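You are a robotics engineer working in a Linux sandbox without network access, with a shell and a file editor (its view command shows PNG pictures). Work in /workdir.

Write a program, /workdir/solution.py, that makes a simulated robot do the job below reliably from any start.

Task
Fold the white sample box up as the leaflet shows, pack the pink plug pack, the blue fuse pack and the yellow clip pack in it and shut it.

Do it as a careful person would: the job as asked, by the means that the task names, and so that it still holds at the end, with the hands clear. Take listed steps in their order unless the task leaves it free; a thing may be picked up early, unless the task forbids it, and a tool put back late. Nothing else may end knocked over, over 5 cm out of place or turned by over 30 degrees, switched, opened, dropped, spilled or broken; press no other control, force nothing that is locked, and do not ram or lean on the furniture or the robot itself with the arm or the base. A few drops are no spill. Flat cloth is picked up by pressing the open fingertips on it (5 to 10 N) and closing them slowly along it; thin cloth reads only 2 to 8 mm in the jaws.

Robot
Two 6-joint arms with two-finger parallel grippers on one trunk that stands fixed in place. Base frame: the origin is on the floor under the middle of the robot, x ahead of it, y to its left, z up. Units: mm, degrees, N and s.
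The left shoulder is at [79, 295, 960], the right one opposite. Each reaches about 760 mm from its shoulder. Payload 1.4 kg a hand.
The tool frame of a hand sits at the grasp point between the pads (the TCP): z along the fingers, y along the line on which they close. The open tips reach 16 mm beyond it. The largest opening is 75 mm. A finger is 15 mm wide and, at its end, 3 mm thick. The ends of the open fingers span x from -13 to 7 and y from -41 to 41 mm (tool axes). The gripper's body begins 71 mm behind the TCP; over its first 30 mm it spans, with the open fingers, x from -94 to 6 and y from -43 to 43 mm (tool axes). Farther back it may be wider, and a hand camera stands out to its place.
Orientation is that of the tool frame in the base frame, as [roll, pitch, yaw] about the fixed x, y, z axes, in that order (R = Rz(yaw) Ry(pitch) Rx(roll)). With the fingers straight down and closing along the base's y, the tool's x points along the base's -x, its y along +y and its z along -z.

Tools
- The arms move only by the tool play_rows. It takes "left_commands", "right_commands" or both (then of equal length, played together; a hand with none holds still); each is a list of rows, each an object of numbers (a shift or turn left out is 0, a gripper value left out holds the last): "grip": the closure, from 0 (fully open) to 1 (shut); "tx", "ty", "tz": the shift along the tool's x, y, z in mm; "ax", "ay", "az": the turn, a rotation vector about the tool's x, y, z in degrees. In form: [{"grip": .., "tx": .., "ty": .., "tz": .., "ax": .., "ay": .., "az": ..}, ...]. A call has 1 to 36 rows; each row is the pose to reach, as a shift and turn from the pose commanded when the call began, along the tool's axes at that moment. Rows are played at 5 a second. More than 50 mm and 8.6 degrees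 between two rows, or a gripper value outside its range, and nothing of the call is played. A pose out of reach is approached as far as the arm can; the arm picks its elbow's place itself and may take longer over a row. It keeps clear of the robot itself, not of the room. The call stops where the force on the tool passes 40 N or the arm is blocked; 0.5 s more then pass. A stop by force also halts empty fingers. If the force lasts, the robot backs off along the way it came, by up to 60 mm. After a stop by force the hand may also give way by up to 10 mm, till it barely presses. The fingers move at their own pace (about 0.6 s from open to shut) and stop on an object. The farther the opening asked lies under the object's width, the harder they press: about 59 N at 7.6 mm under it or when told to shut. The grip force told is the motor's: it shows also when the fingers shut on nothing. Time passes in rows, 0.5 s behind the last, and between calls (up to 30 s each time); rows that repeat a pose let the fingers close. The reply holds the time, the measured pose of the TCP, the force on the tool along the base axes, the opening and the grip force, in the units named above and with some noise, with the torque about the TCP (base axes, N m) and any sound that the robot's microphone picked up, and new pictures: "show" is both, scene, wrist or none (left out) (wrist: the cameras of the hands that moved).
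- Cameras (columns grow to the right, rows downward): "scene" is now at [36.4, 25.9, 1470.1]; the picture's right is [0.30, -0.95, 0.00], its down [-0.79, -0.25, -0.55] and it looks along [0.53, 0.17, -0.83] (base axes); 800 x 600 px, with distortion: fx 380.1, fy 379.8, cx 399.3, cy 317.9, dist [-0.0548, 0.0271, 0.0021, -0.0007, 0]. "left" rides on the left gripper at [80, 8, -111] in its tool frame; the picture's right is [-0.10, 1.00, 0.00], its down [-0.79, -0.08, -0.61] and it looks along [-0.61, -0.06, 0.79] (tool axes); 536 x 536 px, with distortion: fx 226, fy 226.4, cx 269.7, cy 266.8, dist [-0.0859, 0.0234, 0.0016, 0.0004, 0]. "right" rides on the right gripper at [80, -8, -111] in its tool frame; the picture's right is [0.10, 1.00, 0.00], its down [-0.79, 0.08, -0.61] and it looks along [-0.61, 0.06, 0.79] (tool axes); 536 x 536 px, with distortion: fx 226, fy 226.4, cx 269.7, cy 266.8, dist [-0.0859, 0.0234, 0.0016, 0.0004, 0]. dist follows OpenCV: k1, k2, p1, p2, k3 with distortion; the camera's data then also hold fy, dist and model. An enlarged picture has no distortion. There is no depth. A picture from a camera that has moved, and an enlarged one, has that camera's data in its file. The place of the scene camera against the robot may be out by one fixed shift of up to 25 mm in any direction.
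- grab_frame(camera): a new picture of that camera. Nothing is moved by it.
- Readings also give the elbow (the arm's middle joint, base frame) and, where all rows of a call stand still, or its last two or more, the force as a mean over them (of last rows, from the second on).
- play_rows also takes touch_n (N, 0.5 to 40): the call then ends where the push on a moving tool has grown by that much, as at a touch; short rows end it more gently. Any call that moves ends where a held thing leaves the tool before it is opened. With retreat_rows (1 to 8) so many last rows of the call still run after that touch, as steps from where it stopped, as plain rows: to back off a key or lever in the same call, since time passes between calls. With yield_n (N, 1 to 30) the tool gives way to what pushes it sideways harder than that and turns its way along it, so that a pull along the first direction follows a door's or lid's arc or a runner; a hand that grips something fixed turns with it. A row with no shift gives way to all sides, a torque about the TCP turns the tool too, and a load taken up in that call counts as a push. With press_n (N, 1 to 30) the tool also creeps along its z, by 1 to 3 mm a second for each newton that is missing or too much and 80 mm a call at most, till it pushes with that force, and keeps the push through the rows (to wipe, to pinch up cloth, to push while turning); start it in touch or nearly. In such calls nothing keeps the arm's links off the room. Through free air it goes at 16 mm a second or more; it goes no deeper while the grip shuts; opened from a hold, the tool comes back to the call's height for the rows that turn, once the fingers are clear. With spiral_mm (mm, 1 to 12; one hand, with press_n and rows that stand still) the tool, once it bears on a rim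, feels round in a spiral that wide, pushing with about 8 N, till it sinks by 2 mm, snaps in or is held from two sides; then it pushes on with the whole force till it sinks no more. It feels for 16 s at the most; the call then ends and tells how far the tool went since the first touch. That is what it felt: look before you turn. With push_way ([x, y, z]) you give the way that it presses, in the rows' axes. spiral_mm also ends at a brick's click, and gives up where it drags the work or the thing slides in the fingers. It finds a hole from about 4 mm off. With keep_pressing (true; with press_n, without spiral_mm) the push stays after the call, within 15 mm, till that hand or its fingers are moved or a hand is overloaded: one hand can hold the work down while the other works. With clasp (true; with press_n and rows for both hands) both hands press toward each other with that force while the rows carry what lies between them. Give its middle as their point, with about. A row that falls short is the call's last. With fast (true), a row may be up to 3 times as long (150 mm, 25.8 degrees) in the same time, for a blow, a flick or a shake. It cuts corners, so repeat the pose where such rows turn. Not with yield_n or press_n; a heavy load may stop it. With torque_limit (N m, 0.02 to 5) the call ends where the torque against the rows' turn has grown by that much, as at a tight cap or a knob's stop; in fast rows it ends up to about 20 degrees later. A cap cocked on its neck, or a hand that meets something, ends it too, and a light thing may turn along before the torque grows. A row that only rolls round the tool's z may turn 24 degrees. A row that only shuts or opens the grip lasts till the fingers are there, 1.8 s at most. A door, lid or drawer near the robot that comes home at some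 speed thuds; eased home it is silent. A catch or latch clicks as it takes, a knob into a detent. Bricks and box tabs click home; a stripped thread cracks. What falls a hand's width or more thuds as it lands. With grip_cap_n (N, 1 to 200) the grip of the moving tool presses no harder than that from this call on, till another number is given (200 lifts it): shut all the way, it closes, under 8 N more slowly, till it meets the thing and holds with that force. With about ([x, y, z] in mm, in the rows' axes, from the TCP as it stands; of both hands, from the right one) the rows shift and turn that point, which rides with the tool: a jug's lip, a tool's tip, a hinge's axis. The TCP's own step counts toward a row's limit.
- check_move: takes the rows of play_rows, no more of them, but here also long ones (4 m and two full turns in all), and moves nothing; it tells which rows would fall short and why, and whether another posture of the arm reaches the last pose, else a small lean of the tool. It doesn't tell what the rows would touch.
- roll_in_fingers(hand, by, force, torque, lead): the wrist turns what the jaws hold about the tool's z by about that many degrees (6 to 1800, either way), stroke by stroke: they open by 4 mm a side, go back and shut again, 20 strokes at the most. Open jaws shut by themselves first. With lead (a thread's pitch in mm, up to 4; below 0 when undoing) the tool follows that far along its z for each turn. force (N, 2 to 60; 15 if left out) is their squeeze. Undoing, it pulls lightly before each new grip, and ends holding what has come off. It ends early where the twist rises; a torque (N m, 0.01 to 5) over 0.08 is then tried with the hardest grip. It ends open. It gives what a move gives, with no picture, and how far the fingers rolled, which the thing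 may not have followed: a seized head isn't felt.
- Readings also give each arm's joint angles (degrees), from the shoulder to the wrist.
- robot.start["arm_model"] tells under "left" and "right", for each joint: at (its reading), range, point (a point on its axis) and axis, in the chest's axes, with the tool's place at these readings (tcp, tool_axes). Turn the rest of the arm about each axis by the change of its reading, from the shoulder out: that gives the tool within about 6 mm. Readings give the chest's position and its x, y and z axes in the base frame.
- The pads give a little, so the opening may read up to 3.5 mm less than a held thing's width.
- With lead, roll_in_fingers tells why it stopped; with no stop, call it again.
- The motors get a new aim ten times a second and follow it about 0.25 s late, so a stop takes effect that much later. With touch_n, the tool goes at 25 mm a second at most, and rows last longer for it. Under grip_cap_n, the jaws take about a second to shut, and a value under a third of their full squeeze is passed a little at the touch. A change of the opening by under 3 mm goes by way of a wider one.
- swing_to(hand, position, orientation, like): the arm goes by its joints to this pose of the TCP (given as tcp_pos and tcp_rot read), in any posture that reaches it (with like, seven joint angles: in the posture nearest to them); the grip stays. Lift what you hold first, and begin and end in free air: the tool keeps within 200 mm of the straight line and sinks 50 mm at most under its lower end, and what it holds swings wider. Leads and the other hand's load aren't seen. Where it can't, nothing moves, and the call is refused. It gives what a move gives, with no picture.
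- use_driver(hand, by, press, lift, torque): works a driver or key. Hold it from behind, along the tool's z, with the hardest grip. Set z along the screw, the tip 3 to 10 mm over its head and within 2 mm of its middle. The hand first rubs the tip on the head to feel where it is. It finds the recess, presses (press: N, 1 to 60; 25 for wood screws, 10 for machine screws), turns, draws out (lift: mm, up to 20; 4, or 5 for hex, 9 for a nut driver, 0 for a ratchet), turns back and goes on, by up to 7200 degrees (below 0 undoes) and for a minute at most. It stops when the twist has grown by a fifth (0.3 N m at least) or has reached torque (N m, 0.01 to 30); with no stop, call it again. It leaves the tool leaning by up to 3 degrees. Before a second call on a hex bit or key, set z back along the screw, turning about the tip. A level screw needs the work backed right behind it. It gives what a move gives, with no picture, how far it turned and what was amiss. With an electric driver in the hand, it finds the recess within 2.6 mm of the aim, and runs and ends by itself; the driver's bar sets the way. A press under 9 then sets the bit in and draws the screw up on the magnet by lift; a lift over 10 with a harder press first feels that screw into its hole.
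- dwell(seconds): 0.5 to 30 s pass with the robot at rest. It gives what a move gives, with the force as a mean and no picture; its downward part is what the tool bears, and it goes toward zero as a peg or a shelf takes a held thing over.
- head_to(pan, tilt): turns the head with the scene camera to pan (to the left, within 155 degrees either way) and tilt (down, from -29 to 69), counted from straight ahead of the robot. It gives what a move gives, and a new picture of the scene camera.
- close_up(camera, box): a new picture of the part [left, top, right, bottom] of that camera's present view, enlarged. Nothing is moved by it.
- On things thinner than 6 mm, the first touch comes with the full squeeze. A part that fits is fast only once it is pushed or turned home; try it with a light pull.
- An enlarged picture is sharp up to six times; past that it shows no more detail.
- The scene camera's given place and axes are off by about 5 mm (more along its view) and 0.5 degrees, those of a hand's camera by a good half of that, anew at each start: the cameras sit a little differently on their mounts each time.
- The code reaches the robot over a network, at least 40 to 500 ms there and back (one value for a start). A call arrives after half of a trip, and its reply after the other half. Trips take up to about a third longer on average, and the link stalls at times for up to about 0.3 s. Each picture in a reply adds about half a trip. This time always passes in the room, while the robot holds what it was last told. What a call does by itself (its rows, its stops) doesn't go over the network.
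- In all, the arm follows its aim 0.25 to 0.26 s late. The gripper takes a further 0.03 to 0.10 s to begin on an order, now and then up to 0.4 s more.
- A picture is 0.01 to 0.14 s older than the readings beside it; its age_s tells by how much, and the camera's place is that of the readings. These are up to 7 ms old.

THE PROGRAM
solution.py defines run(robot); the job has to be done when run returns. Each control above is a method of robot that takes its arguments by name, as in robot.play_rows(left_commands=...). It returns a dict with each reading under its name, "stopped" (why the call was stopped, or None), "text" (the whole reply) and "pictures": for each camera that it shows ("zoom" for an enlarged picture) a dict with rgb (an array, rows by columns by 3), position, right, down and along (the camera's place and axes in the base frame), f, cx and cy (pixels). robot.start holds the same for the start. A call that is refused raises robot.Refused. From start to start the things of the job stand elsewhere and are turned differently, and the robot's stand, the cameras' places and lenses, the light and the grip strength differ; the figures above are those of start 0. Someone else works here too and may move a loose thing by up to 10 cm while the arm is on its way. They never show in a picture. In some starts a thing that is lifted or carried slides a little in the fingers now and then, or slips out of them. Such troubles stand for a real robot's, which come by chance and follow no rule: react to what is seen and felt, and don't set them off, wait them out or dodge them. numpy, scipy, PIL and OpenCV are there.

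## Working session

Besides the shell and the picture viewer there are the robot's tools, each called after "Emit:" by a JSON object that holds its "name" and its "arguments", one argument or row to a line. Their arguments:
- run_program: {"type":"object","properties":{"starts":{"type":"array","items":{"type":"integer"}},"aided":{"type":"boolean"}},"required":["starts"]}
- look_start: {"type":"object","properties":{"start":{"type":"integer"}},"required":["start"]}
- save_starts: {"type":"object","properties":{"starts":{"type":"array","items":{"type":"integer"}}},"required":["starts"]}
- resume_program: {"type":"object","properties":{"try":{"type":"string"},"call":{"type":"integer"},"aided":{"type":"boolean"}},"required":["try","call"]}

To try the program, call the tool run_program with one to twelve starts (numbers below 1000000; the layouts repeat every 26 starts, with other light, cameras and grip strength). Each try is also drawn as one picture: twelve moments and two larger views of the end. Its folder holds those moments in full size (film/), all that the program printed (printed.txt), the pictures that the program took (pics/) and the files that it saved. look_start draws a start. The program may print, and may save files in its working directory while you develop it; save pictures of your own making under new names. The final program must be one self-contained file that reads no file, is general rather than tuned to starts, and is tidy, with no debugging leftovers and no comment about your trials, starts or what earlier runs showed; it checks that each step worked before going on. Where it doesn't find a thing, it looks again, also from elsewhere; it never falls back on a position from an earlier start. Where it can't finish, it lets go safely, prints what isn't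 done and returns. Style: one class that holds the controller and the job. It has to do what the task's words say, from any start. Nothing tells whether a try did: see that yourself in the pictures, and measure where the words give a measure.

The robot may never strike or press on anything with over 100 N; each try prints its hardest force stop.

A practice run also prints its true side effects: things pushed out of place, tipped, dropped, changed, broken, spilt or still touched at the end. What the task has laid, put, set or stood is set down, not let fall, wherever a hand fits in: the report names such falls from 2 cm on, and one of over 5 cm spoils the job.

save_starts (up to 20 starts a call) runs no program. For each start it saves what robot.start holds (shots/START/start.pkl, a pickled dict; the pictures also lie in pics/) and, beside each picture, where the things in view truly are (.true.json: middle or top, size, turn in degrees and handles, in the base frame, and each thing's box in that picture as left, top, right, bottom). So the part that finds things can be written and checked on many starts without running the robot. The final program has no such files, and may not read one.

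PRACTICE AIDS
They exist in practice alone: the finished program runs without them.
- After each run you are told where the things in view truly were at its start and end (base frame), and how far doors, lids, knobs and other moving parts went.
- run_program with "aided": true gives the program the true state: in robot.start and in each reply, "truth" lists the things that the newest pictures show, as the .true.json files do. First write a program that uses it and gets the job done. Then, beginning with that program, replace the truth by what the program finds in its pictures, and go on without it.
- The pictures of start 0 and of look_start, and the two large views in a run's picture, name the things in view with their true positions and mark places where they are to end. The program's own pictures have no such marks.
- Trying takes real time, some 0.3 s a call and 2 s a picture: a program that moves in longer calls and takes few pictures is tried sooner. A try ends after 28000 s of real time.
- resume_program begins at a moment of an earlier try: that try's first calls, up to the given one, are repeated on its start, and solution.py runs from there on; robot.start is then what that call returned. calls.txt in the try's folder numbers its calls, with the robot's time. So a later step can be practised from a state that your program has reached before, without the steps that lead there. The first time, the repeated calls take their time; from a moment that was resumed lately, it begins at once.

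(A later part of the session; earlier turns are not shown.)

```bash
cd /workdir; cat src/25_look.py; cat tr sq
```

```text
    # ---------------------------------------------------------------- seeing the box as it is folded

    @staticmethod
    @cache
    def slab(name):
        """The planes that bound a panel, and which of them are white: all but the cut edges."""
        planes = np.insert(borders(PANELS[name][3]), 2, 0, 1)
        creases = [(*p[1], 0, 1) for n, p in PANELS.items() if name in (n, p[0])]
        white = abs(planes @ np.transpose(creases)).min(1) < 0.1
        return np.vstack([planes, (0, 0, 1, -CARD), (0, 0, -1, 0)]), np.r_[white, True, True]

    def shade(self, eye, points, frames):
        """What the rays from an eye through some points meet first: cut edge, background, steep or level face."""
        rays, nearest, shades = points - eye, np.full(len(points), np.inf), np.full(len(points), BACKGROUND)
        for name, frame in frames.items():
            planes, white = self.slab(name)
            planes = planes @ inv(frame)
            rate = planes[:, :3] @ rays.T + 1e-9
            far = -(planes @ [*eye, 1])[:, None] / rate
            enter = np.where(rate < 0, far, -np.inf)
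            hit = enter.max(0) < np.minimum(np.where(rate > 0, far, np.inf).min(0), nearest)
            kinds = np.where(white, np.where(planes[:, 2] > 0.75, LEVEL, STEEP), CUT)
            nearest[hit], shades[hit] = enter.max(0)[hit], kinds[enter[:, hit].argmax(0)]
        return shades

    def box_edges(self, view, span, angles=None, names=PANELS):
        """Pairs of points some pixels to the light and to the dark side of the edges in view, and which surely show."""
        picture, camera = view
        eye, pairs = apply(inv(self.box), camera[:3, 3]), []
        frames = {n: self.panel_pose(n, angles) for n in PANELS}
        for name, height in product(names, (0, CARD)):
            points, normals = self.rim_points(tuple(PANELS[name][3]), 2.5 + span / 2)
            points, along = apply(frames[name], points + [0, 0, height]), np.cross([0, 0, 1], normals) @ frames[name][:3, :3].T
            across = unit(np.cross(along, points - eye)) * norm(points - eye, axis=1)[:, None] * span / picture["f"]
            pairs.append(np.stack([points + across, points - across], 1))
        pairs = np.vstack(pairs)
        pixels = self.project(picture, camera, apply(self.box, pairs[:, 0]))
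        seen = ((pixels > 0) & (pixels < picture["rgb"].shape[1::-1])).all(1) & ~self.behind_own_hand(picture, pixels)
        pairs = pairs[seen]
        close = 0.52 * pairs + 0.48 * pairs[:, ::-1]
        shades = self.shade(eye, np.reshape([pairs, close], (-1, 3)), frames).reshape(2, -1, 2)
        pairs, (light, dark) = np.vstack([pairs, pairs[:, ::-1]]), np.hstack([shades, shades[..., ::-1]]).T
        edge = (light.min(1) >= STEEP) & (dark.max(1) <= BACKGROUND)
        return pairs[edge], (light - dark).min(1)[edge] > 1

    @staticmethod
    def balanced(picture):
        """A picture's colours, with the white card at 1."""
        rgb = np.asarray(picture["rgb"], np.float32)
        return rgb / rgb[rgb.min(2) >= np.percentile(rgb.min(2), 94)].mean(0)

    def agreement(self, view, span, pairs):
        """From -1 to 1, how clearly a picture is light at the first and dark at the second point of each pair."""
        picture, camera = view
        if span not in picture:
            colours = self.balanced(picture)
            grey = np.maximum(1.8 * colours.min(2) - 0.8 * colours.max(2), 0)
            picture[span] = np.log(cv2.GaussianBlur(grey, (0, 0), 0.2 + span / 3) + 0.3)
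        levels = self.sample(picture[span], self.project(picture, inv(self.box) @ camera, pairs))
        return np.tanh((levels[..., 0] - levels[..., 1]) / 0.4)

    def fit_box(self, view, reach, names=PANELS, spans=(8, 4, 2, 1.5, 1.5)):
        """The shift of the box on the table, within some reach, that suits a picture best, and how well it suits."""
        best, step = np.zeros(3), min(reach, 6.0)
        for span in spans:
            pairs, sure = self.box_edges(view, span, names=names)
            pairs = pairs[sure][::1 + int(reach / 40)]
            if len(pairs) < 10:
                return pose(), 0.0
            places = step * np.arange(-int(reach / step), int(reach / step) + 1)
            tries = best + [[(x, y, a) for x, y in product(places, places)] for a in places[abs(places) < 100]]
            shifts = pose(tries * [1, 1, 0], turn("z", 0.4 * tries[..., 2]))
            scores = np.array([self.agreement(view, span, moved_by(s[:, None], pairs)).mean(1) for s in shifts])
            k = np.unravel_index((scores - 0.015 * np.log1p(norm(tries, axis=-1))).argmax(), scores.shape)
            best, reach, step = tries[k], step, step / 2.2
        return shifts[k], scores[k]

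    def evidence(self, views, span, angles=None, names=PANELS):
        """How much some pictures speak for each point on the edges of some panels, and how much of an edge it stands for."""
        parts = []
        for view in views:
            pairs, sure = self.box_edges(view, span, angles, names)
            pixels, seen = self.project(*view, apply(self.box, pairs)), self.agreement(view, span, pairs) - 0.3
            marks = np.c_[pixels.mean(1), 8 * unit(pixels[:, 0] - pixels[:, 1])]
            crowd = np.maximum(1 - cdist(marks, marks) / 10, 0).sum(1)
            parts.append([np.where(seen > 0, seen, np.maximum(seen, -0.4) * np.where(sure, 2.2, 0.5)), 1 / crowd])
        return np.hstack(parts)

    def fit_angles(self, views, span, choices):
        """Set some panels to those of some angles that suit some pictures best."""
        def merit(angles):
            return np.dot(*self.evidence(views, span, angles)) - 0.02 * sum(abs(a - self.angle[n]) for n, a in angles.items())

        self.angle.update(max((dict(zip(choices, angles)) for angles in product(*choices.values())), key=merit))

    @staticmethod
    def rides_on(name, panels):
        return name is not None and (name in panels or BoxJob.rides_on(PANELS[name][0], panels))

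    def spot_box(self, camera, names, reach=24):
        """How well the box is seen within some reach of its place, how far it seems shifted, and that enlarged view."""
        view = self.enlarge(np.vstack([apply(self.box, self.box_points()) + c * (reach, reach, 0) for c in CORNERS]), camera)
        shift, score = self.fit_box(view, reach, names)
        return score, shift, view

    def find_box(self, names):
        """Find the box by some of its panels: at its place, else around it, else from elsewhere; a close view of it."""
        for camera in ("scene", "left"):
            score, shift, view = self.spot_box(camera, names)
            if score < 0.66:
                wider, far_shift, _ = self.spot_box(camera, names, 132)
                if wider > max(score, 0.4) and apart(shift, far_shift) > 8:
                    self.box = self.box @ far_shift
                    score, shift, view = self.spot_box(camera, names)
            if score > 0.4:
                self.box = self.box @ shift
                return view
        raise Stuck("the box was lost from sight")

    def read_angles(self, views, panel, *carrier):
        """See how far a panel is folded, and maybe one that it rides on: first one by one, and if in doubt together."""
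        def refine(name, reach):
            self.fit_angles(views, 2.5, {name: np.arange(-6, 127, 3) if reach is None else self.angle[name] + np.r_[-reach:reach + 1:3]})
            self.fit_angles(views, 1.5, {name: self.angle[name] + np.linspace(-3, 3, 9)})

        for name, reach in [(n, 21) for n in carrier] + [(panel, None)] + [(n, 6) for c in carrier for n in (c, panel)]:
            refine(name, reach)
        if carrier and self.clearness(views, [panel, *carrier]) < 0.25:
            self.fit_angles(views, 3, {n: np.arange(0, 105, 4) for n in (panel, *carrier)})
            for name in (*carrier, panel):
                refine(name, 3)

    def clearness(self, views, panels):
        """How clearly some pictures show the edges of some panels, and of those that ride on them."""
        names = [n for n in PANELS if self.rides_on(n, panels)]
        seen, lengths = self.evidence(views, 2.5, names=names)
        return seen @ lengths / (lengths.sum() + 3)

    def look(self, *panels):
        """Park the hands, and see where the box is and, from two sides, how far some of its panels are folded.

        Other panels are read anew if they don't show where they were.
        """
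        self.clear_hands()
        steady = [n for n in PANELS if not self.rides_on(n, panels)]
        views = [self.find_box(steady)]
        if panels:
            score, shift, (picture, camera) = self.spot_box("left", steady)
            views += [(picture, self.box @ inv(self.box @ shift) @ camera)] * int(score > 0.5)
            self.read_angles(views, *panels)
            for name in steady:
                if self.angle[name] > 30:
                    self.fit_angles(views, 2, {name: self.angle[name] + np.r_[-8:9:2]})

    def approach(self, hand, goal, opening):
        """Travel to a pose at the box, and make sure that nobody has moved the box meanwhile."""
        self.travel(hand, goal, opening)
        shift, score = self.fit_box(self.hand_view(hand), 3, spans=(3, 2, 1.5))
        if score < 0.5 or apart(goal, shift @ goal) > 6:
            before = self.box
            self.look()
            if apart(before, self.box) > 3:
                raise Astray("the box has moved")
            self.travel(hand, goal, opening)

    def attempt(self, act, panels):
        """Act as far as it goes, and look at some panels."""
        try:
            act()
        except (Astray, self.robot.Refused) as why:
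            print("Broke an attempt off:", why)
        self.look(*panels)

    def repeat(self, act, panels, done, tries, failure):
        """Make attempts till a step is done."""
        setbacks = 0
        for _ in range(tries):
            if done():
                return
            self.setbacks, before = setbacks, dict(self.angle)
            self.attempt(act, panels)
            setbacks += not panels or self.angle[panels[0]] < before[panels[0]] + 6
        if failure and not done():
            raise Stuck(failure)

    def whims(self, count):
        """Numbers to add to the merits of some plans, so that another plan is chosen after a setback."""
        return np.random.default_rng(self.setbacks).uniform(0, 5 * self.setbacks, count)

#!/bin/bash
grep '^#\|stopp\|block\|click\|thud' runs/$1/log.txt | awk -v a=$2 -v b=$3 '{n=($1=="#")?$2:$1; if (n+0>0) c=n+0; if (c>=a && c<=b) print}' | sed 's/^# //; s/\[ */[/g; s/  */ /g; s/\. / /g; s/\.\]/]/g' | cut -c1-${W:-170}
#!/bin/bash
sed 's/front=/f/; s/rim=/r/; s/inner=/i/; s/NFE=/E/; s/FFE=//; s/NS=/S/; s/FS=//; s/play_rows.*\[.\(stopped\|heard\)/\1/' | cut -c1-${1:-84} | paste - - | expand -t $((${1:-84}+2)) | sed 's/   */  | /'
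```

```bash
cd /workdir; for s in 3 9 10 12 5; do echo == $s; grep 'LOOK.* c[0-9-]\|MISREAD\|ASTRAY\|slide' runs/073_start$s/log.txt | cut -c1-150; done
```

```text
== 3
# 48 LOOK t131/135/14 0.87 0.88 c0.52 [-0.9  0.   0. ] NS=18 
# 57 LOOK t157/162/18 0.87 0.87 c0.18 [4.4 0.9 0.5] NS=32 
# 66 LOOK t183/189/21 0.78 0.86 c0.22 [4.4 0.9 0.5] NS=65 
# 78 LOOK t221/224/24 0.88 0.88 c0.27 [4.6 0.9 0.5] NS=76 
# 87 LOOK t248/252/28 0.85 0.75 c0.60 [4.1 0.9 0.5] FS=14 
# 96 LOOK t275/281/32 0.85 0.71 c0.60 [-12.4   1.5   0.7] FS=30 
# 105 LOOK t303/308/35 0.82 0.67 c0.57 [-12.7   1.5   0.7] FS=64 
# 116 LOOK t341/381/38 0.84 0.49 c0.59 [-12.9   1.7   0.7] FS=78 
# 131 LOOK t388/480/44 0.85 0.78 c0.54 [-12.9   1.7   0.7] FS=68 FBE=87/88 
# 145 LOOK t437/561/50 0.88 0.82 c0.33 [-12.7   1.7   0.7] NS=70 NBE=89/91 
#   slide [-120.   30.  -36.]
# 155 LOOK t468/613/55 0.87 0.79 c0.23 [-130.5   29.6  -35.4] NS=70/70 
#   slide [0. 0. 0.]
# 158 LOOK t468/632/60 0.87 0.8 c0.22 [-130.5   29.6  -35.4] NS=70/70 
#   slide [0. 0. 0.]
# 161 LOOK t468/651/64 0.87 0.8 c0.22 [-130.5   29.6  -35.4] NS=70/70 
# 174 LOOK t530/723/69 0.83 0.61 c0.27 [-130.7   29.4  -35.3] FS=68 FFE=85 
#   slide [12. 30. 36.]
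== 9
# 48 LOOK t132/137/15 0.92 0.87 c0.58 [-1.9  0.   0. ] NS=-1/1 
# 60 LOOK t162/164/18 0.92 0.85 c0.55 [-3.5  0.  -0.1] NS=14/15 
# 71 LOOK t190/190/21 0.91 0.86 c0.17 [-5.   0.  -0.3] NS=29/31 
# 81 LOOK t217/218/24 0.87 0.84 c0.32 [-6.2  0.  -0.3] NS=65/67 
# 92 LOOK t255/254/28 0.92 0.87 c0.33 [-8.   0.  -0.5] NS=78/80 
# 101 LOOK t283/280/31 0.86 0.43 c0.63 [-8.2  0.  -0.6] FS=17 
# 115 LOOK t316/313/34 0.87 0.71 c0.62 [-26.8   2.3  -0.5] FS=32 
# 128 LOOK t358/384/38 0.81 0.65 c0.58 [-28.7   2.3  -0.4] FS=69 
# 139 LOOK t398/448/42 0.85 0.75 c0.61 [-29.9   2.5  -0.4] FS=75 
# 157 LOOK t449/556/47 0.86 0.75 c0.57 [-29.9   2.5  -0.4] FS=66 FBE=87/88 
# 174 LOOK t510/680/53 0.91 0.82 c0.37 [-29.9   2.5  -0.4] NS=71/73 NBE=91/92 
#   slide [-120.   60.  -36.]
== 10
# 49 LOOK t124/129/14 0.86 0.76 c0.59 [-0.3  0.   0. ] NS=23 
# 58 LOOK t149/159/17 0.83 0.8 c0.53 [-0.3  0.   0. ] NS=67 
# 69 LOOK t185/194/21 0.85 0.77 c0.15 [-0.6  0.  -0.1] NS=77 
# 80 LOOK t211/222/24 0.8 0.79 c0.56 [-1.1  0.  -0.1] FS=2 
# 89 LOOK t236/247/27 0.81 0.79 c0.56 [-1.4  0.  -0.1] FS=22 
# 101 LOOK t264/277/31 0.78 0.79 c0.51 [-16.4   1.   -0.4] FS=40 
# 112 LOOK t300/311/35 0.74 0.77 c0.48 [-16.9   1.3  -0.5] FS=80 
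# 128 LOOK t345/410/40 0.77 0.8 c0.50 [-16.6   1.   -0.5] FS=66 FBE=86 
# 142 LOOK t396/500/45 0.89 0.78 c0.52 [-16.4   1.   -0.5] NS=65 NBE=94/95 
#   slide [-48. -60.   0.]
# 153 LOOK t421/546/51 0.91 0.67 c0.59 [-40.1 -28.7   0.6] NS=62 
#   slide [-24. -30.   0.]
# 164 LOOK t445/592/56 0.91 0.66 c0.59 [-40.1 -28.5   0.6] NS=62 
#   slide [-24. -30.   0.]
# 175 LOOK t467/622/61 0.91 0.66 c0.59 [-40.1 -28.5   0.6] NS=62 
# 175   ASTRAY Astray there is no room for both hands at the box
# 178 LOOK t467/637/65 0.92 0.69 c0.48 [-40.1 -28.5   0.6] FS=67 FFE=0 
#   slide [-36. -30.   6.]
== 12
# 48 LOOK t137/136/15 0.83 0.83 c0.57 [-0.9  0.   0. ] NS=8/10 
# 57 LOOK t172/165/17 0.81 0.82 c0.62 [-1.5 -0.3  0. ] NS=29/31 
# 66 LOOK t206/195/20 0.8 0.84 c0.60 [-2.4  0.   0. ] NS=62/64 
# 77 LOOK t251/232/24 0.83 0.84 c0.19 [-3.4  0.   0. ] NS=74/76 
# 90 LOOK t292/267/28 0.78 0.79 c0.55 [-3.9 -0.3 -0.1] FS=16 
# 99 LOOK t329/311/33 0.78 0.76 c0.56 [-21.9  -0.5   2.1] FS=33 
# 110 LOOK t377/395/36 0.74 0.73 c0.58 [-22.6  -0.5   2.2] FS=73 
# 121 LOOK t417/466/39 0.78 0.76 c0.57 [-24.3  -0.3   2.3] FS=79 
# 141 LOOK t474/572/45 0.77 0.79 c0.52 [-24.3  -0.3   2.3] FS=68 FBE=86/87 
# 160 LOOK t534/711/66 0.89 0.84 c0.22 [-23.8  -0.3   2.4] NS=66/68 NBE=96/97 
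#   slide [ 12. -30. -30.]
# 172 LOOK t579/744/71 0.8 0.82 c0.22 [-10.  -27.3 -27.7] NS=65/67 
#   slide [-72. -15.   6.]
# 182 LOOK t612/774/76 0.87 0.86 c0.31 [-80.4  -8.8 -21.6] NS=64/65 
# 203 LOOK t683/828/81 0.88 0.68 c0.27 [-80.6  -9.3 -21.6] FS=77 FFE=91 
#   slide [36. 45. 36.]
# 213 LOOK t710/869/88 0.86 0.86 c0.03 [-30.4  17.8  14.5] NS=64/64 
#   slide [-12.   0.   6.]
# 224 LOOK t737/906/93 0.9 0.8 c-0.03 [-43.   14.7  20.5] NS=62/63 
== 5
# 49 LOOK t146/138/14 0.9 0.77 c0.50 [-0.4  0.   0. ] NS=23/25 
# 58 LOOK t173/162/17 0.9 0.82 c0.33 [-0.4  0.   0. ] NS=63/65 
# 69 LOOK t211/199/20 0.9 0.83 c0.34 [-1.4  0.   0. ] NS=74/76 
# 78 LOOK t238/222/23 0.86 0.48 c0.61 [-1.7  0.   0. ] FS=42 
# 92 LOOK t284/265/27 0.8 0.51 c0.60 [-4.7  0.3 -0.1] FS=72 
# 103 LOOK t325/318/30 0.84 0.58 c0.59 [-5.3  0.6 -0.1] FS=81 
# 116 LOOK t371/405/35 0.84 0.59 c0.59 [-5.   0.  -0.5] FS=81 FBE=7/6 
# 130 LOOK t419/491/41 0.85 0.58 c0.57 [-4.7 -0.  -0.5] FS=69 FBE=86/87 
# 143 LOOK t474/590/46 0.92 0.82 c0.39 [-4.7 -0.  -0.4] NS=65/67 NBE=93/94 
#   slide [-36.   0. -18.]
# 153 LOOK t502/636/51 0.9 0.73 c0.48 [-42.5   0.5 -18.1] NS=64/65 
#   slide [-12.   0.   0.]
# 163 LOOK t533/677/56 0.92 0.76 c0.54 [-53.8   3.9 -17.8] NS=62/64 
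#   slide [-36. -60.   6.]
# 174 LOOK t570/726/61 0.93 0.36 c0.59 [-108.7  -47.   -14.9] NS=62 
# 174   ASTRAY Astray there is no room for both hands at the box
# 177 LOOK t570/735/64 0.92 0.31 c0.59 [-108.7  -47.2  -14.9] FS=69 FFE=1 
#   slide [-36.   0.   0.]
# 189 LOOK t598/760/70 0.58 0.91 0.65 c0.39 [-110.9  -45.9  -15.7] NS=66 
#   slide [-12.  45.  -6.]
# 206 LOOK t651/803/78 0.24 0.89 0.84 0.64 c0.59 [-109.7  -46.5  -15.1] NS=64 
#   slide [-12.  15.  -6.]
# 217 LOOK t688/828/84 0.92 0.65 c0.55 [-109.2  -46.6  -15. ] NS=64 
# 217   ASTRAY Astray there is no room for both hands at the box
# 220 LOOK t688/841/88 0.91 0.68 c0.51 [-109.2  -46.9  -15. ] FS=68 FFE=0 
#   slide [-12. -45.   6.]
# 233 LOOK t721/897/95 0.3 0.9 0.93 0.65 c0.58 [-108.8  -46.6  -15. ] NS=63 
#   slide [-24. -45.   6.]
# 246 LOOK t750/941/104 0.33 0.89 0.93 0.65 c0.57 [-108.8  -46.7  -15. ] NS=63 
#   slide [-24. -45.   6.]
# 259 LOOK t781/987/113 0.33 0.89 0.93 0.65 c0.60 [-108.9  -46.8  -15. ] NS=63 
# 259   ASTRAY Astray there is no room for both hands at the box
# 262 LOOK t781/1004/117 0.92 0.67 c0.51 [-109.  -47.  -15.] FS=68 FFE=0 
#   slide [-24. -45.   6.]
# 275 LOOK t819/1054/126 0.33 0.89 0.93 0.65 c0.59 [-108.7  -46.7  -15. ] NS=63 
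#   slide [-24. -45.   6.]
# 288 LOOK t851/1102/135 0.33 0.89 0.93 0.65 c0.59 [-108.8  -46.7  -15. ] NS=63 
#   slide [-24. -45.   6.]
# 301 LOOK t881/1164/143 0.33 0.89 0.93 0.65 c0.57 [-108.8  -46.6  -15. ] NS=63 
# 301   ASTRAY Astray there is no room for both hands at the box
# 304 LOOK t881/1177/148 0.92 0.67 c0.51 [-109.   -47.2  -15. ] FS=68 FFE=0 
#   slide [-24. -45.   6.]
# 317 LOOK t919/1204/155 0.33 0.9 0.93 0.64 c0.58 [-108.9  -46.7  -15. ] NS=62 
#   slide [-24. -45.   6.]
# 330 LOOK t948/1230/162 0.33 0.9 0.93 0.35 c0.56 [-108.7  -46.7  -15. ] NS=62 
#   slide [-24. -45.   6.]
# 343 LOOK t976/1257/170 0.33 0.9 0.93 0.65 c0.59 [-108.8  -46.7  -15. ] NS=63 
# 343   ASTRAY Astray there is no room for both hands at the box
# 346 LOOK t976/1266/174 0.92 0.67 c0.52 [-108.9  -47.   -15. ] FS=69 FFE=0 
```

```bash
cd /workdir; tail -22 runs/073_start9/log.txt | cut -c1-200; echo; tail -22 runs/073_start3/log.txt | cut -c1-200; ls runs/073_start9/film | head -20
```

```text
171 play_rows 509.7 [([-0.7, -0.4, -0.5], 0.0), ([0.8, -0.2, 1.2], 0.0)] [] 
172 close_up None [] [] 
173 close_up None [] [] 
# 173   glance 0.82 [-1.2  0.6  0.2]
174 grab_frame None [] ['taken'] 
# 174 LOOK t510/680/53 0.91 0.82 c0.37 [-29.9   2.5  -0.4] NS=71/73 NBE=91/92 
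#   slide [-120.   60.  -36.]
175 play_rows 521.5 [([1.7, -1.1, 0.6], 34.1), ([0.6, -0.6, 0.7], 0.0)] [] 
176 grab_frame None [] ['taken'] 
# 176   glance 0.61 [-1.6  1.  -0.2]
177 play_rows 524.1 [([-1.0, 0.2, 0.8], 34.1), ([0.5, -0.5, -0.6], 0.0)] [] 
178 play_rows 527.4 [([-0.3, 0.7, -0.1], 2.3), ([-0.1, 1.0, 0.2], 0.0)] [] 
179 play_rows 533.5 [([0.4, -0.9, 0.7], 2.3), ([-0.1, -0.4, 0.2], 0.0)] [] 
180 play_rows 536.1 [([-0.1, -0.3, -0.5], 34.3), ([-0.4, 0.5, 1.2], 0.0)] ['heard: thud'] 
181 play_rows 539.8 [([-0.4, -2.4, -1.0], 34.3), ([0.3, -0.2, 0.2], 0.0)] [] 
182 close_up None [] [] 
183 close_up None [] [] 
184 close_up None [] [] 
# 184   glance 0.14 [ 23.1 -19.    7.3]
185 close_up None [] [] 
# 185   glance 0.22 [-41.  -57.6  33.8]
186 grab_frame None [] ['taken'] 

171 play_rows 529.5 [([0.3, 0.4, 0.0], 0.0), ([-0.2, 0.1, 0.3], 0.0)] [] 
172 close_up None [] [] 
173 close_up None [] [] 
# 173   glance 0.61 [-1.3 -0.8 -0.3]
174 grab_frame None [] ['taken'] 
# 174 LOOK t530/723/69 0.83 0.61 c0.27 [-130.7   29.4  -35.3] FS=68 FFE=85 
#   slide [12. 30. 36.]
175 play_rows 542.0 [([2.2, 0.5, 0.7], 0.0), ([-0.3, -3.2, 0.4], 34.0)] [] 
176 grab_frame None [] ['taken'] 
# 176   glance 0.88 [-0.6 -2.   0.2]
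177 play_rows 544.5 [([0.6, 0.1, 0.6], 0.0), ([-0.8, 0.3, 1.0], 34.0)] [] 
178 play_rows 547.5 [([1.2, -0.6, -0.2], 0.0), ([-0.9, -1.1, -0.3], 2.3)] [] 
179 play_rows 550.2 [([0.4, -0.2, 0.6], 0.0), ([0.8, 1.6, -1.0], 2.3)] [] 
180 play_rows 552.7 [([0.1, 0.3, 0.1], 0.0), ([0.9, 1.3, 0.4], 34.3)] ['heard: thud'] 
181 play_rows 557.6 [([0.1, 0.3, -0.2], 0.0), ([1.1, 0.4, -0.4], 34.3)] [] 
182 close_up None [] [] 
183 close_up None [] [] 
184 close_up None [] [] 
# 184   glance 0.10 [-28.6  -3.6   3.6]
185 close_up None [] [] 
# 185   glance 0.22 [-0.7 91.9 36.3]
186 grab_frame None [] ['taken'] 
00_0s.png
01_23s.png
02_50s.png
03_97s.png
04_126s.png
05_156s.png
06_194s.png
07_248s.png
08_310s.png
09_427s.png
10_510s.png
11_546s.png
```

View /workdir/runs/073_start3/film.png

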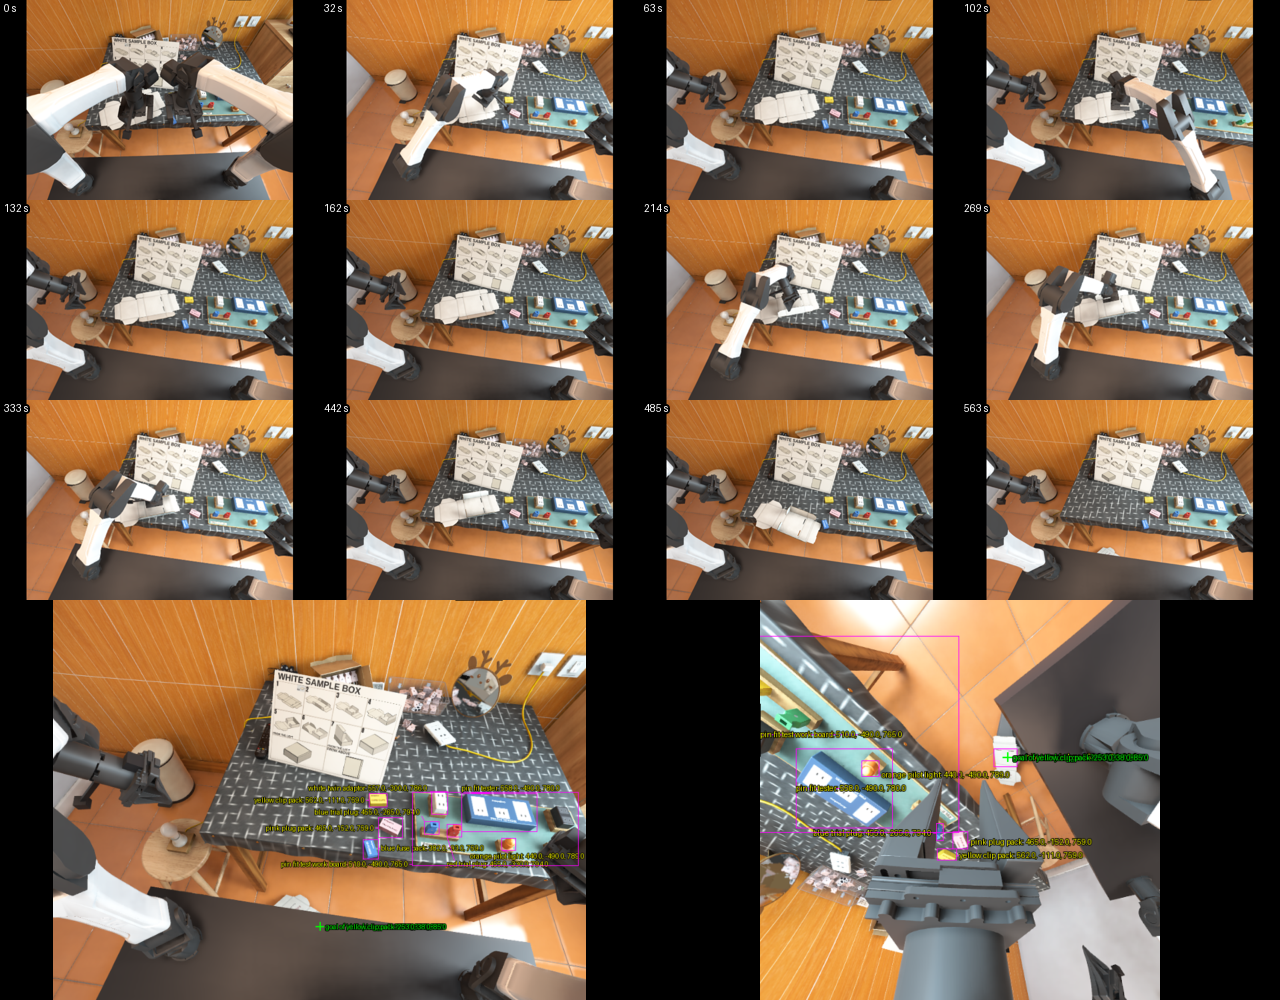

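```bash
cd /workdir; cat src/20_see.py
```

```text
    # ---------------------------------------------------------------- the cameras

    @staticmethod
    def camera_pose(picture):
        axes = np.array([picture["right"], picture["down"], picture["along"]], float).T
        return pose(picture["position"], Rotation.from_matrix(axes).as_matrix())

    @staticmethod
    def project(picture, camera, points):
        local = (np.asarray(points, float) - camera[:3, 3]) @ camera[:3, :3]
        depth = np.maximum(local[..., 2], 0.35 * norm(local, axis=-1))
        x, y = local[..., 0] / depth, local[..., 1] / depth
        if picture.get("dist") is not None:
            k1, k2, p1, p2, k3 = picture["dist"]
            r2 = x * x + y * y
            k = 1 + r2 * (k1 + r2 * (k2 + r2 * k3))
            x, y = x * k + 2 * p1 * x * y + p2 * (r2 + 2 * x * x), y * k + p1 * (r2 + 2 * y * y) + 2 * p2 * x * y
        return np.stack([picture["f"] * x + picture["cx"], picture.get("fy", picture["f"]) * y + picture["cy"]], -1)

    @staticmethod
    def whiteness(picture, blur):
        return cv2.GaussianBlur(np.asarray(picture["rgb"]).min(2).astype(np.float32), (0, 0), blur)

    @staticmethod
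    def sample(image, pixels):
        return map_coordinates(image, [pixels[..., 1], pixels[..., 0]], order=1, mode="nearest")

    def top_view(self, picture, camera, image, xs, ys, height):
        """The image as seen from straight above on a level plane: rows along y, columns along x."""
        x, y = np.meshgrid(xs, ys)
        pixels = self.project(picture, camera, np.stack([x, y, np.full(x.shape, height)], -1)).astype(np.float32)
        return cv2.remap(image, pixels[..., 0], pixels[..., 1], cv2.INTER_LINEAR)

    def camera_place(self, camera, picture):
        """Where the camera that took a picture truly is in the table frame."""
        if camera == "scene":
            return self.scene_base @ self.camera_pose(picture)
        read = self.camera_pose(picture) @ inv(self.mount[camera])
        return self.true_pose(camera, read) @ self.mount[camera] @ from_step(self.mount_error[camera])

    def enlarge(self, points, camera="scene"):
        """An enlarged picture that holds these points of the table frame, and its camera in that frame."""
        whole = self.lens[camera]
        place = self.camera_place(camera, whole) if camera == "scene" else self.where(camera) @ self.mount[camera]
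        pixels, size = self.project(whole, place, points), np.array(whole["rgb"].shape[1::-1])
        half = size * np.clip((np.ptp(pixels, axis=0) / size).max() * 0.55, 1 / 12, 0.5)
        middle = np.clip((pixels.min(0) + pixels.max(0)) / 2, half, size - half)
        reply = self.robot.close_up(camera=camera, box=[int(v) for v in (*(middle - half), *(middle + half))])
        picture = {**reply["pictures"]["zoom"], "on hand": camera != "scene"}
        return picture, self.camera_place(camera, picture)

    def hand_view(self, hand):
        """A picture of a hand's camera, and that camera in the table frame."""
        picture = {**self.robot.grab_frame(camera=hand)["pictures"][hand], "on hand": True}
        return picture, self.camera_place(hand, picture)

    # ---------------------------------------------------------------- finding the flat blank

    @staticmethod
    def blank_mask(xs, ys, yaw=0.0):
        """Which cells of a grid the flat blank covers."""
        mask = np.zeros((len(ys), len(xs)), np.uint8)
        for _, _, _, outline in PANELS.values():
            corners = (np.array(outline) @ turn("z", yaw)[:2, :2].T - [xs[0], ys[0]]) / (xs[1] - xs[0])
            cv2.fillPoly(mask, [np.round(corners * 16).astype(np.int32)], 1, shift=4)
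        return mask

    @staticmethod
    @cache
    def rim_points(outline, spacing):
        """Points along an outline, and their outward normals."""
        corners = np.pad(outline, ((0, 0), (0, 1)))
        points, normals = [], []
        for a, b in zip(corners, np.roll(corners, -1, 0)):
            count = int(norm(b - a) / spacing)
            points += [a + (b - a) * (k + 0.5) / count for k in range(count)]
            normals += [np.cross(unit(b - a), [0, 0, 1])] * count
        return np.array(points), np.array(normals)

    def blank_edges(self):
        """The cut edges of the flat blank."""
        grid = np.arange(-300, 300, 0.5)
        mask = self.blank_mask(grid, grid)
        points, normals = map(np.vstack, zip(*[self.rim_points(tuple(p[3]), 4.0) for p in PANELS.values()]))
        beyond = np.round((points + 1.5 * normals + 300) * 2).astype(int)
        cut = mask[beyond[:, 1], beyond[:, 0]] == 0
        return map(np.vstack, zip((points[cut], normals[cut]), *[self.rim_points(tuple(slot), 4.0) for slot in SLOTS]))

    def search_blank(self, picture):
        """The blank's rough pose in the base frame, and how well its shape matches there."""
        camera, image = self.camera_pose(picture), self.whiteness(picture, 1.0)
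        xs, ys, grid = np.arange(0, 1000, 6.0), np.arange(-700, 800, 6.0), np.arange(-282, 283, 6.0)
        heights = np.arange(600, 901, 30.0)
        views = [self.top_view(picture, camera, image, xs, ys, z) for z in heights]
        best = (0.0, None)
        for yaw in range(-60, 61, 4):
            inside = self.blank_mask(grid, grid, yaw)
            around = cv2.dilate(inside, np.ones((7, 7), np.uint8)) - inside
            rim = inside - cv2.erode(inside, np.ones((7, 7), np.uint8))
            kernel = (inside / inside.sum() + rim / rim.sum() - 2 * around / around.sum()).astype(np.float32) / 2
            for z, view in zip(heights, views):
                _, score, _, (col, row) = cv2.minMaxLoc(cv2.filter2D(view, -1, kernel, borderType=cv2.BORDER_REPLICATE))
                if score > best[0]:
                    best = (score, pose([xs[col], ys[row], z - CARD], turn("z", yaw)))
        return best

    def fit_blank(self, picture, camera, slack):
        """The camera's pose against the flat blank, from a guess; also the share of its edges that were found."""
        points, normals = self.blank_edges()
        size = np.array(picture["rgb"].shape[1::-1])

        def outline(guess, every=1):
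            at, out = points[::every].copy(), normals[::every]
            at[:, 2] = np.where(((guess[:3, 3] - at) * out).sum(1) > 0, 0.0, CARD)
            pixels = self.project(picture, guess, at)
            along = unit(self.project(picture, guess, at + np.cross([0, 0, 0.5], out)) - pixels)
            seen = ((pixels > 6) & (pixels < size - 6)).all(1) & ~self.behind_own_hand(picture, pixels)
            return at[seen], pixels[seen], along[seen, ::-1] * [-1, 1]

        def contrast(guess):
            _, pixels, out = outline(guess, 3)
            return np.clip(self.sample(soft, pixels - 5 * out) - self.sample(soft, pixels + 5 * out), -20, 80).sum()

        soft, sharp = self.whiteness(picture, 3.0), self.whiteness(picture, 0.7)
        tries = np.linspace(-slack, slack, 13)
        camera = max((camera @ from_step([0, 0, 0, x, y, z]) for x in tries for y in tries for z in (-3, 0, 3)),
                     key=contrast)
        for reach in (14, 10, 6, 3, 3):
            at, pixels, out = outline(camera)
            offsets = np.arange(-reach, reach + 0.01, 0.25)
            line = pixels[:, None] + out[:, None] * offsets[:, None]
            fall = self.sample(sharp, line - out[:, None]) - self.sample(sharp, line + out[:, None])
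            pick = (fall * np.exp(-(offsets / max(1.7 * reach, 12)) ** 2)).argmax(1)
            found = (fall.max(1) > 15) & (pick > 0) & (pick < len(offsets) - 1)
            if found.sum() < 40:
                return camera, 0.0
            edge = line[found, pick[found]]
            fit = least_squares(lambda s: ((self.project(picture, camera @ from_step(s), at[found]) - edge)
                                           * out[found]).sum(1), np.zeros(6), loss="cauchy", f_scale=reach / 6)
            camera = camera @ from_step(fit.x)
        return camera, (abs(fit.fun) < 1.5).sum() / len(at)

    @staticmethod
    def behind_own_hand(picture, pixels):
        """Which pixels of a hand's camera its own gripper may cover."""
        x, y = abs(pixels[..., 0] - picture["cx"]) / picture["f"], (pixels[..., 1] - picture["cy"]) / picture["f"]
        return (y > -0.19) & (x < 0.52 + y) & picture.get("on hand", False)

    def find_blank(self):
        """Find the flat blank with the scene camera and lay the table frame on it."""
        for pan, tilt in ((8, 58), (35, 58), (-25, 58), (8, 42)):
            self.reading = self.robot.head_to(pan=pan, tilt=tilt)
            self.lens["scene"] = self.reading["pictures"]["scene"]
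            score, guess = self.search_blank(self.lens["scene"])
            if score < 15:
                continue
            self.scene_base = inv(guess)
            picture, camera = self.enlarge([(x, y, 0) for x in (-125, 125) for y in (-165, 260)])
            camera, share = self.fit_blank(picture, camera, 1.2)
            if share > 0.6:
                self.scene_base = camera @ inv(self.camera_pose(picture))
                seen = inv(self.scene_base)
                self.table = pose(seen[:3, 3], turn("z", np.degrees(np.arctan2(seen[1, 0], seen[0, 0]))))
                self.arm_base = {h: inv(self.table) for h in HANDS}
                return
        raise Stuck("the flat box was not found")

    def find_leaflet(self):
        """Find the foot of the leaflet that leans behind the blank: a straight edge with white beyond it."""
        picture, ways = self.lens["scene"], turn("z", np.arange(-48, 49, 1.5))
        lines = np.array([pose(rotation=way) @ pose([(self.box_points() @ way)[:, 0].max() + gap, 0, 0])
                          for way in ways for gap in range(0, 120, 3)])
        points = moved_by(lines[:, None], [[(x, y, 0) for y in range(-150, 101, 10)] for x in (-4, 4)])
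        levels = self.sample(self.whiteness(picture, 1.0), self.project(picture, self.camera_place("scene", picture), points))
        self.leaflet = lines[np.clip(levels[:, 1] - levels[:, 0], -20, 60).mean(1).argmax()]

    def survey_table(self):
        """Note where the table surely is free: the leaflet stands square on it, and the blank and the packs lie on it."""
        lying = np.vstack([self.box_points()] + [place[:3, 3] for place, _ in self.packs.values()])
        square = apply(inv(self.leaflet), lying)
        (near, right, _), left = square.min(0), square[:, 1].max()
        self.ground = np.vstack([lying, apply(self.leaflet, [(x, y, 0) for x in (near + 15, -18) for y in (right, left - 30)])])

    # ---------------------------------------------------------------- learning where the hands truly are

    def sight_fingertips(self, hand):
        """Note the rays from a hand's camera to its open fingertips, seen against the white card."""
        half = self.reading[hand + "_gripper_width"] / 2 + 1.4
        tips = np.array([[6.5, -half, 15.5], [6.5, half, 15.5]])
        middle = self.project(self.lens[hand], self.mount[hand], tips).mean(0)
        reply = self.robot.close_up(camera=hand, box=[int(v) for v in (*(middle - 85), *(middle + 85))])
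        picture = reply["pictures"]["zoom"]
        image, rays = self.whiteness(picture, 0.7), []
        for u, v in self.project(picture, self.mount[hand], tips):
            cols, rows = np.arange(u - 40, u + 40, 0.25), np.arange(v - 40, v + 50, 0.25)
            patch = self.sample(image, np.stack(np.meshgrid(cols, rows), -1))
            dark, light = np.percentile(patch, (3, 70))
            _, labels, stats, _ = cv2.connectedComponentsWithStats((patch < (dark + light) / 2).astype(np.uint8))
            finger = 1 + stats[1:, cv2.CC_STAT_AREA].argmax()
            top = stats[finger, cv2.CC_STAT_TOP]
            across = cols[labels[min(top + 32, len(rows) - 1)] == finger]
            if top == 0 or light - dark < 40 or not 32 <= len(across) <= 100:
                return False
            rays.append([(across.mean() - picture["cx"]) / picture["f"], (rows[top] - picture["cy"]) / picture["f"]])
        self.tip_rays[hand] = tips, np.array(rays)
        return True

    def fit_arm(self, hand):
        """Fit the errors of an arm's joints, base and camera mount to all its sightings of the blank."""
        reads, cameras = map(np.array, zip(*self.sightings[hand]))
        joints = self.inverse(hand, reads)
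        usual = np.array([0.7, 0.7, 1, 4, 4, 4, 20, 20, 20, 0.6, 0.6, 1.2, 2.5, 2.5, 2.5, 0.3, 0.3, 0.3])
        shoulder = pose(self.shoulder[hand])

        def misfit(scaled):
            errors = scaled * usual
            self.joint_error[hand], self.mount_error[hand] = errors[:6], errors[12:]
            self.arm_base[hand] = inv(self.table) @ shoulder @ from_step(errors[6:12]) @ inv(shoulder)
            tool_in_camera = inv(self.mount[hand] @ from_step(errors[12:]))
            tools = self.arm_base[hand] @ self.forward(hand, joints + errors[:6])
            parts = [(to_step(inv(tools) @ cameras @ tool_in_camera) / [1, 1, 1, 0.3, 0.3, 0.3]).ravel(), scaled]
            if hand in self.tip_rays:
                tips = apply(tool_in_camera, self.tip_rays[hand][0])
                parts.append((tips[:, :2] / tips[:, 2:] - self.tip_rays[hand][1]).ravel() / 0.001)
            return np.concatenate(parts)

        return misfit(least_squares(misfit, np.zeros(18), loss="soft_l1", f_scale=3.0).x)

    def sighting_poses(self, hand):
        """Poses over the flat blank, the first one high and all unlike each other, from which much of it is seen."""
        out = -apply(inv(self.table @ self.box), self.shoulder[hand])
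        *place, spin, lean, side = np.random.default_rng(0).uniform(
            (-90, -120, 40, -100, 0, -25), (70, 150, 65, 100, 42, 25), (700, 6)).T
        rotations = turn("z", np.degrees(np.arctan2(out[1], out[0]))) @ turn("y", -lean) @ turn("x", side) @ turn("z", spin)
        tools = placed(np.transpose(place), rotations @ DOWN, (0, 0, TIP))
        raised = pose([0, 0, 60]) @ tools
        room = np.min([self.reach_room(hand, tools), self.reach_room(hand, raised),
                       self.world_gap(self.bulk(hand, tools, FULL_OPENING)) - 15], 0)
        lens, (points, _) = {**self.lens[hand], "on hand": True}, self.blank_edges()
        pixels = np.array([self.project(lens, tool @ self.mount[hand], points) for tool in tools])
        seen = (((pixels > 20) & (pixels < len(lens["rgb"]) - 20)).all(-1) & ~self.behind_own_hand(lens, pixels)).mean(1)
        good = np.flatnonzero(room > 12)
        good = good[np.argsort(-seen[good])][:max(8, (seen[good] > 0.45).sum())]
        joints, chosen = self.joints_for(hand, self.box @ tools[good]), [0]
        for _ in range(6):
            chosen.append(norm(joints[:, None] - joints[chosen], axis=-1).min(1).argmax())
        return [raised[good[0]], *tools[good[chosen[1:]]]]

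    def calibrate(self, hand):
        """Sight the flat blank from several poses of a hand, to learn how far its readings are off."""
        self.sightings[hand], self.sighted_at[hand] = [], self.box
        for tool in self.sighting_poses(hand):
            self.travel(hand, pose([0, 0, 40 * (not self.sightings[hand] and tool[2, 3] < 100)]) @ tool, FULL_OPENING, np.inf)
            picture, camera = self.hand_view(hand)
            camera, share = self.fit_blank(picture, inv(self.box) @ camera, 8 / (1 + len(self.sightings[hand])))
            if share < 0.6:
                continue
            self.sightings[hand].append((self.camera_pose(picture) @ inv(self.mount[hand]), self.box @ camera))
            rays = apply(camera @ inv(self.mount[hand]), [(12, y, TIP) for y in (-46, 46)]) - camera[:3, 3]
            behind = camera[:3, 3] - rays * camera[2, 3] / rays[:, 2:]
            if hand not in self.tip_rays and np.min([outside(p[3], behind) for p in PANELS.values()], 0).max() < 1:
                self.sight_fingertips(hand)
            self.fit_arm(hand)

    def calibrated(self, hand):
        return len(self.sightings[hand]) >= 5 and apart(self.sighted_at[hand], self.box) < 2.5
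```

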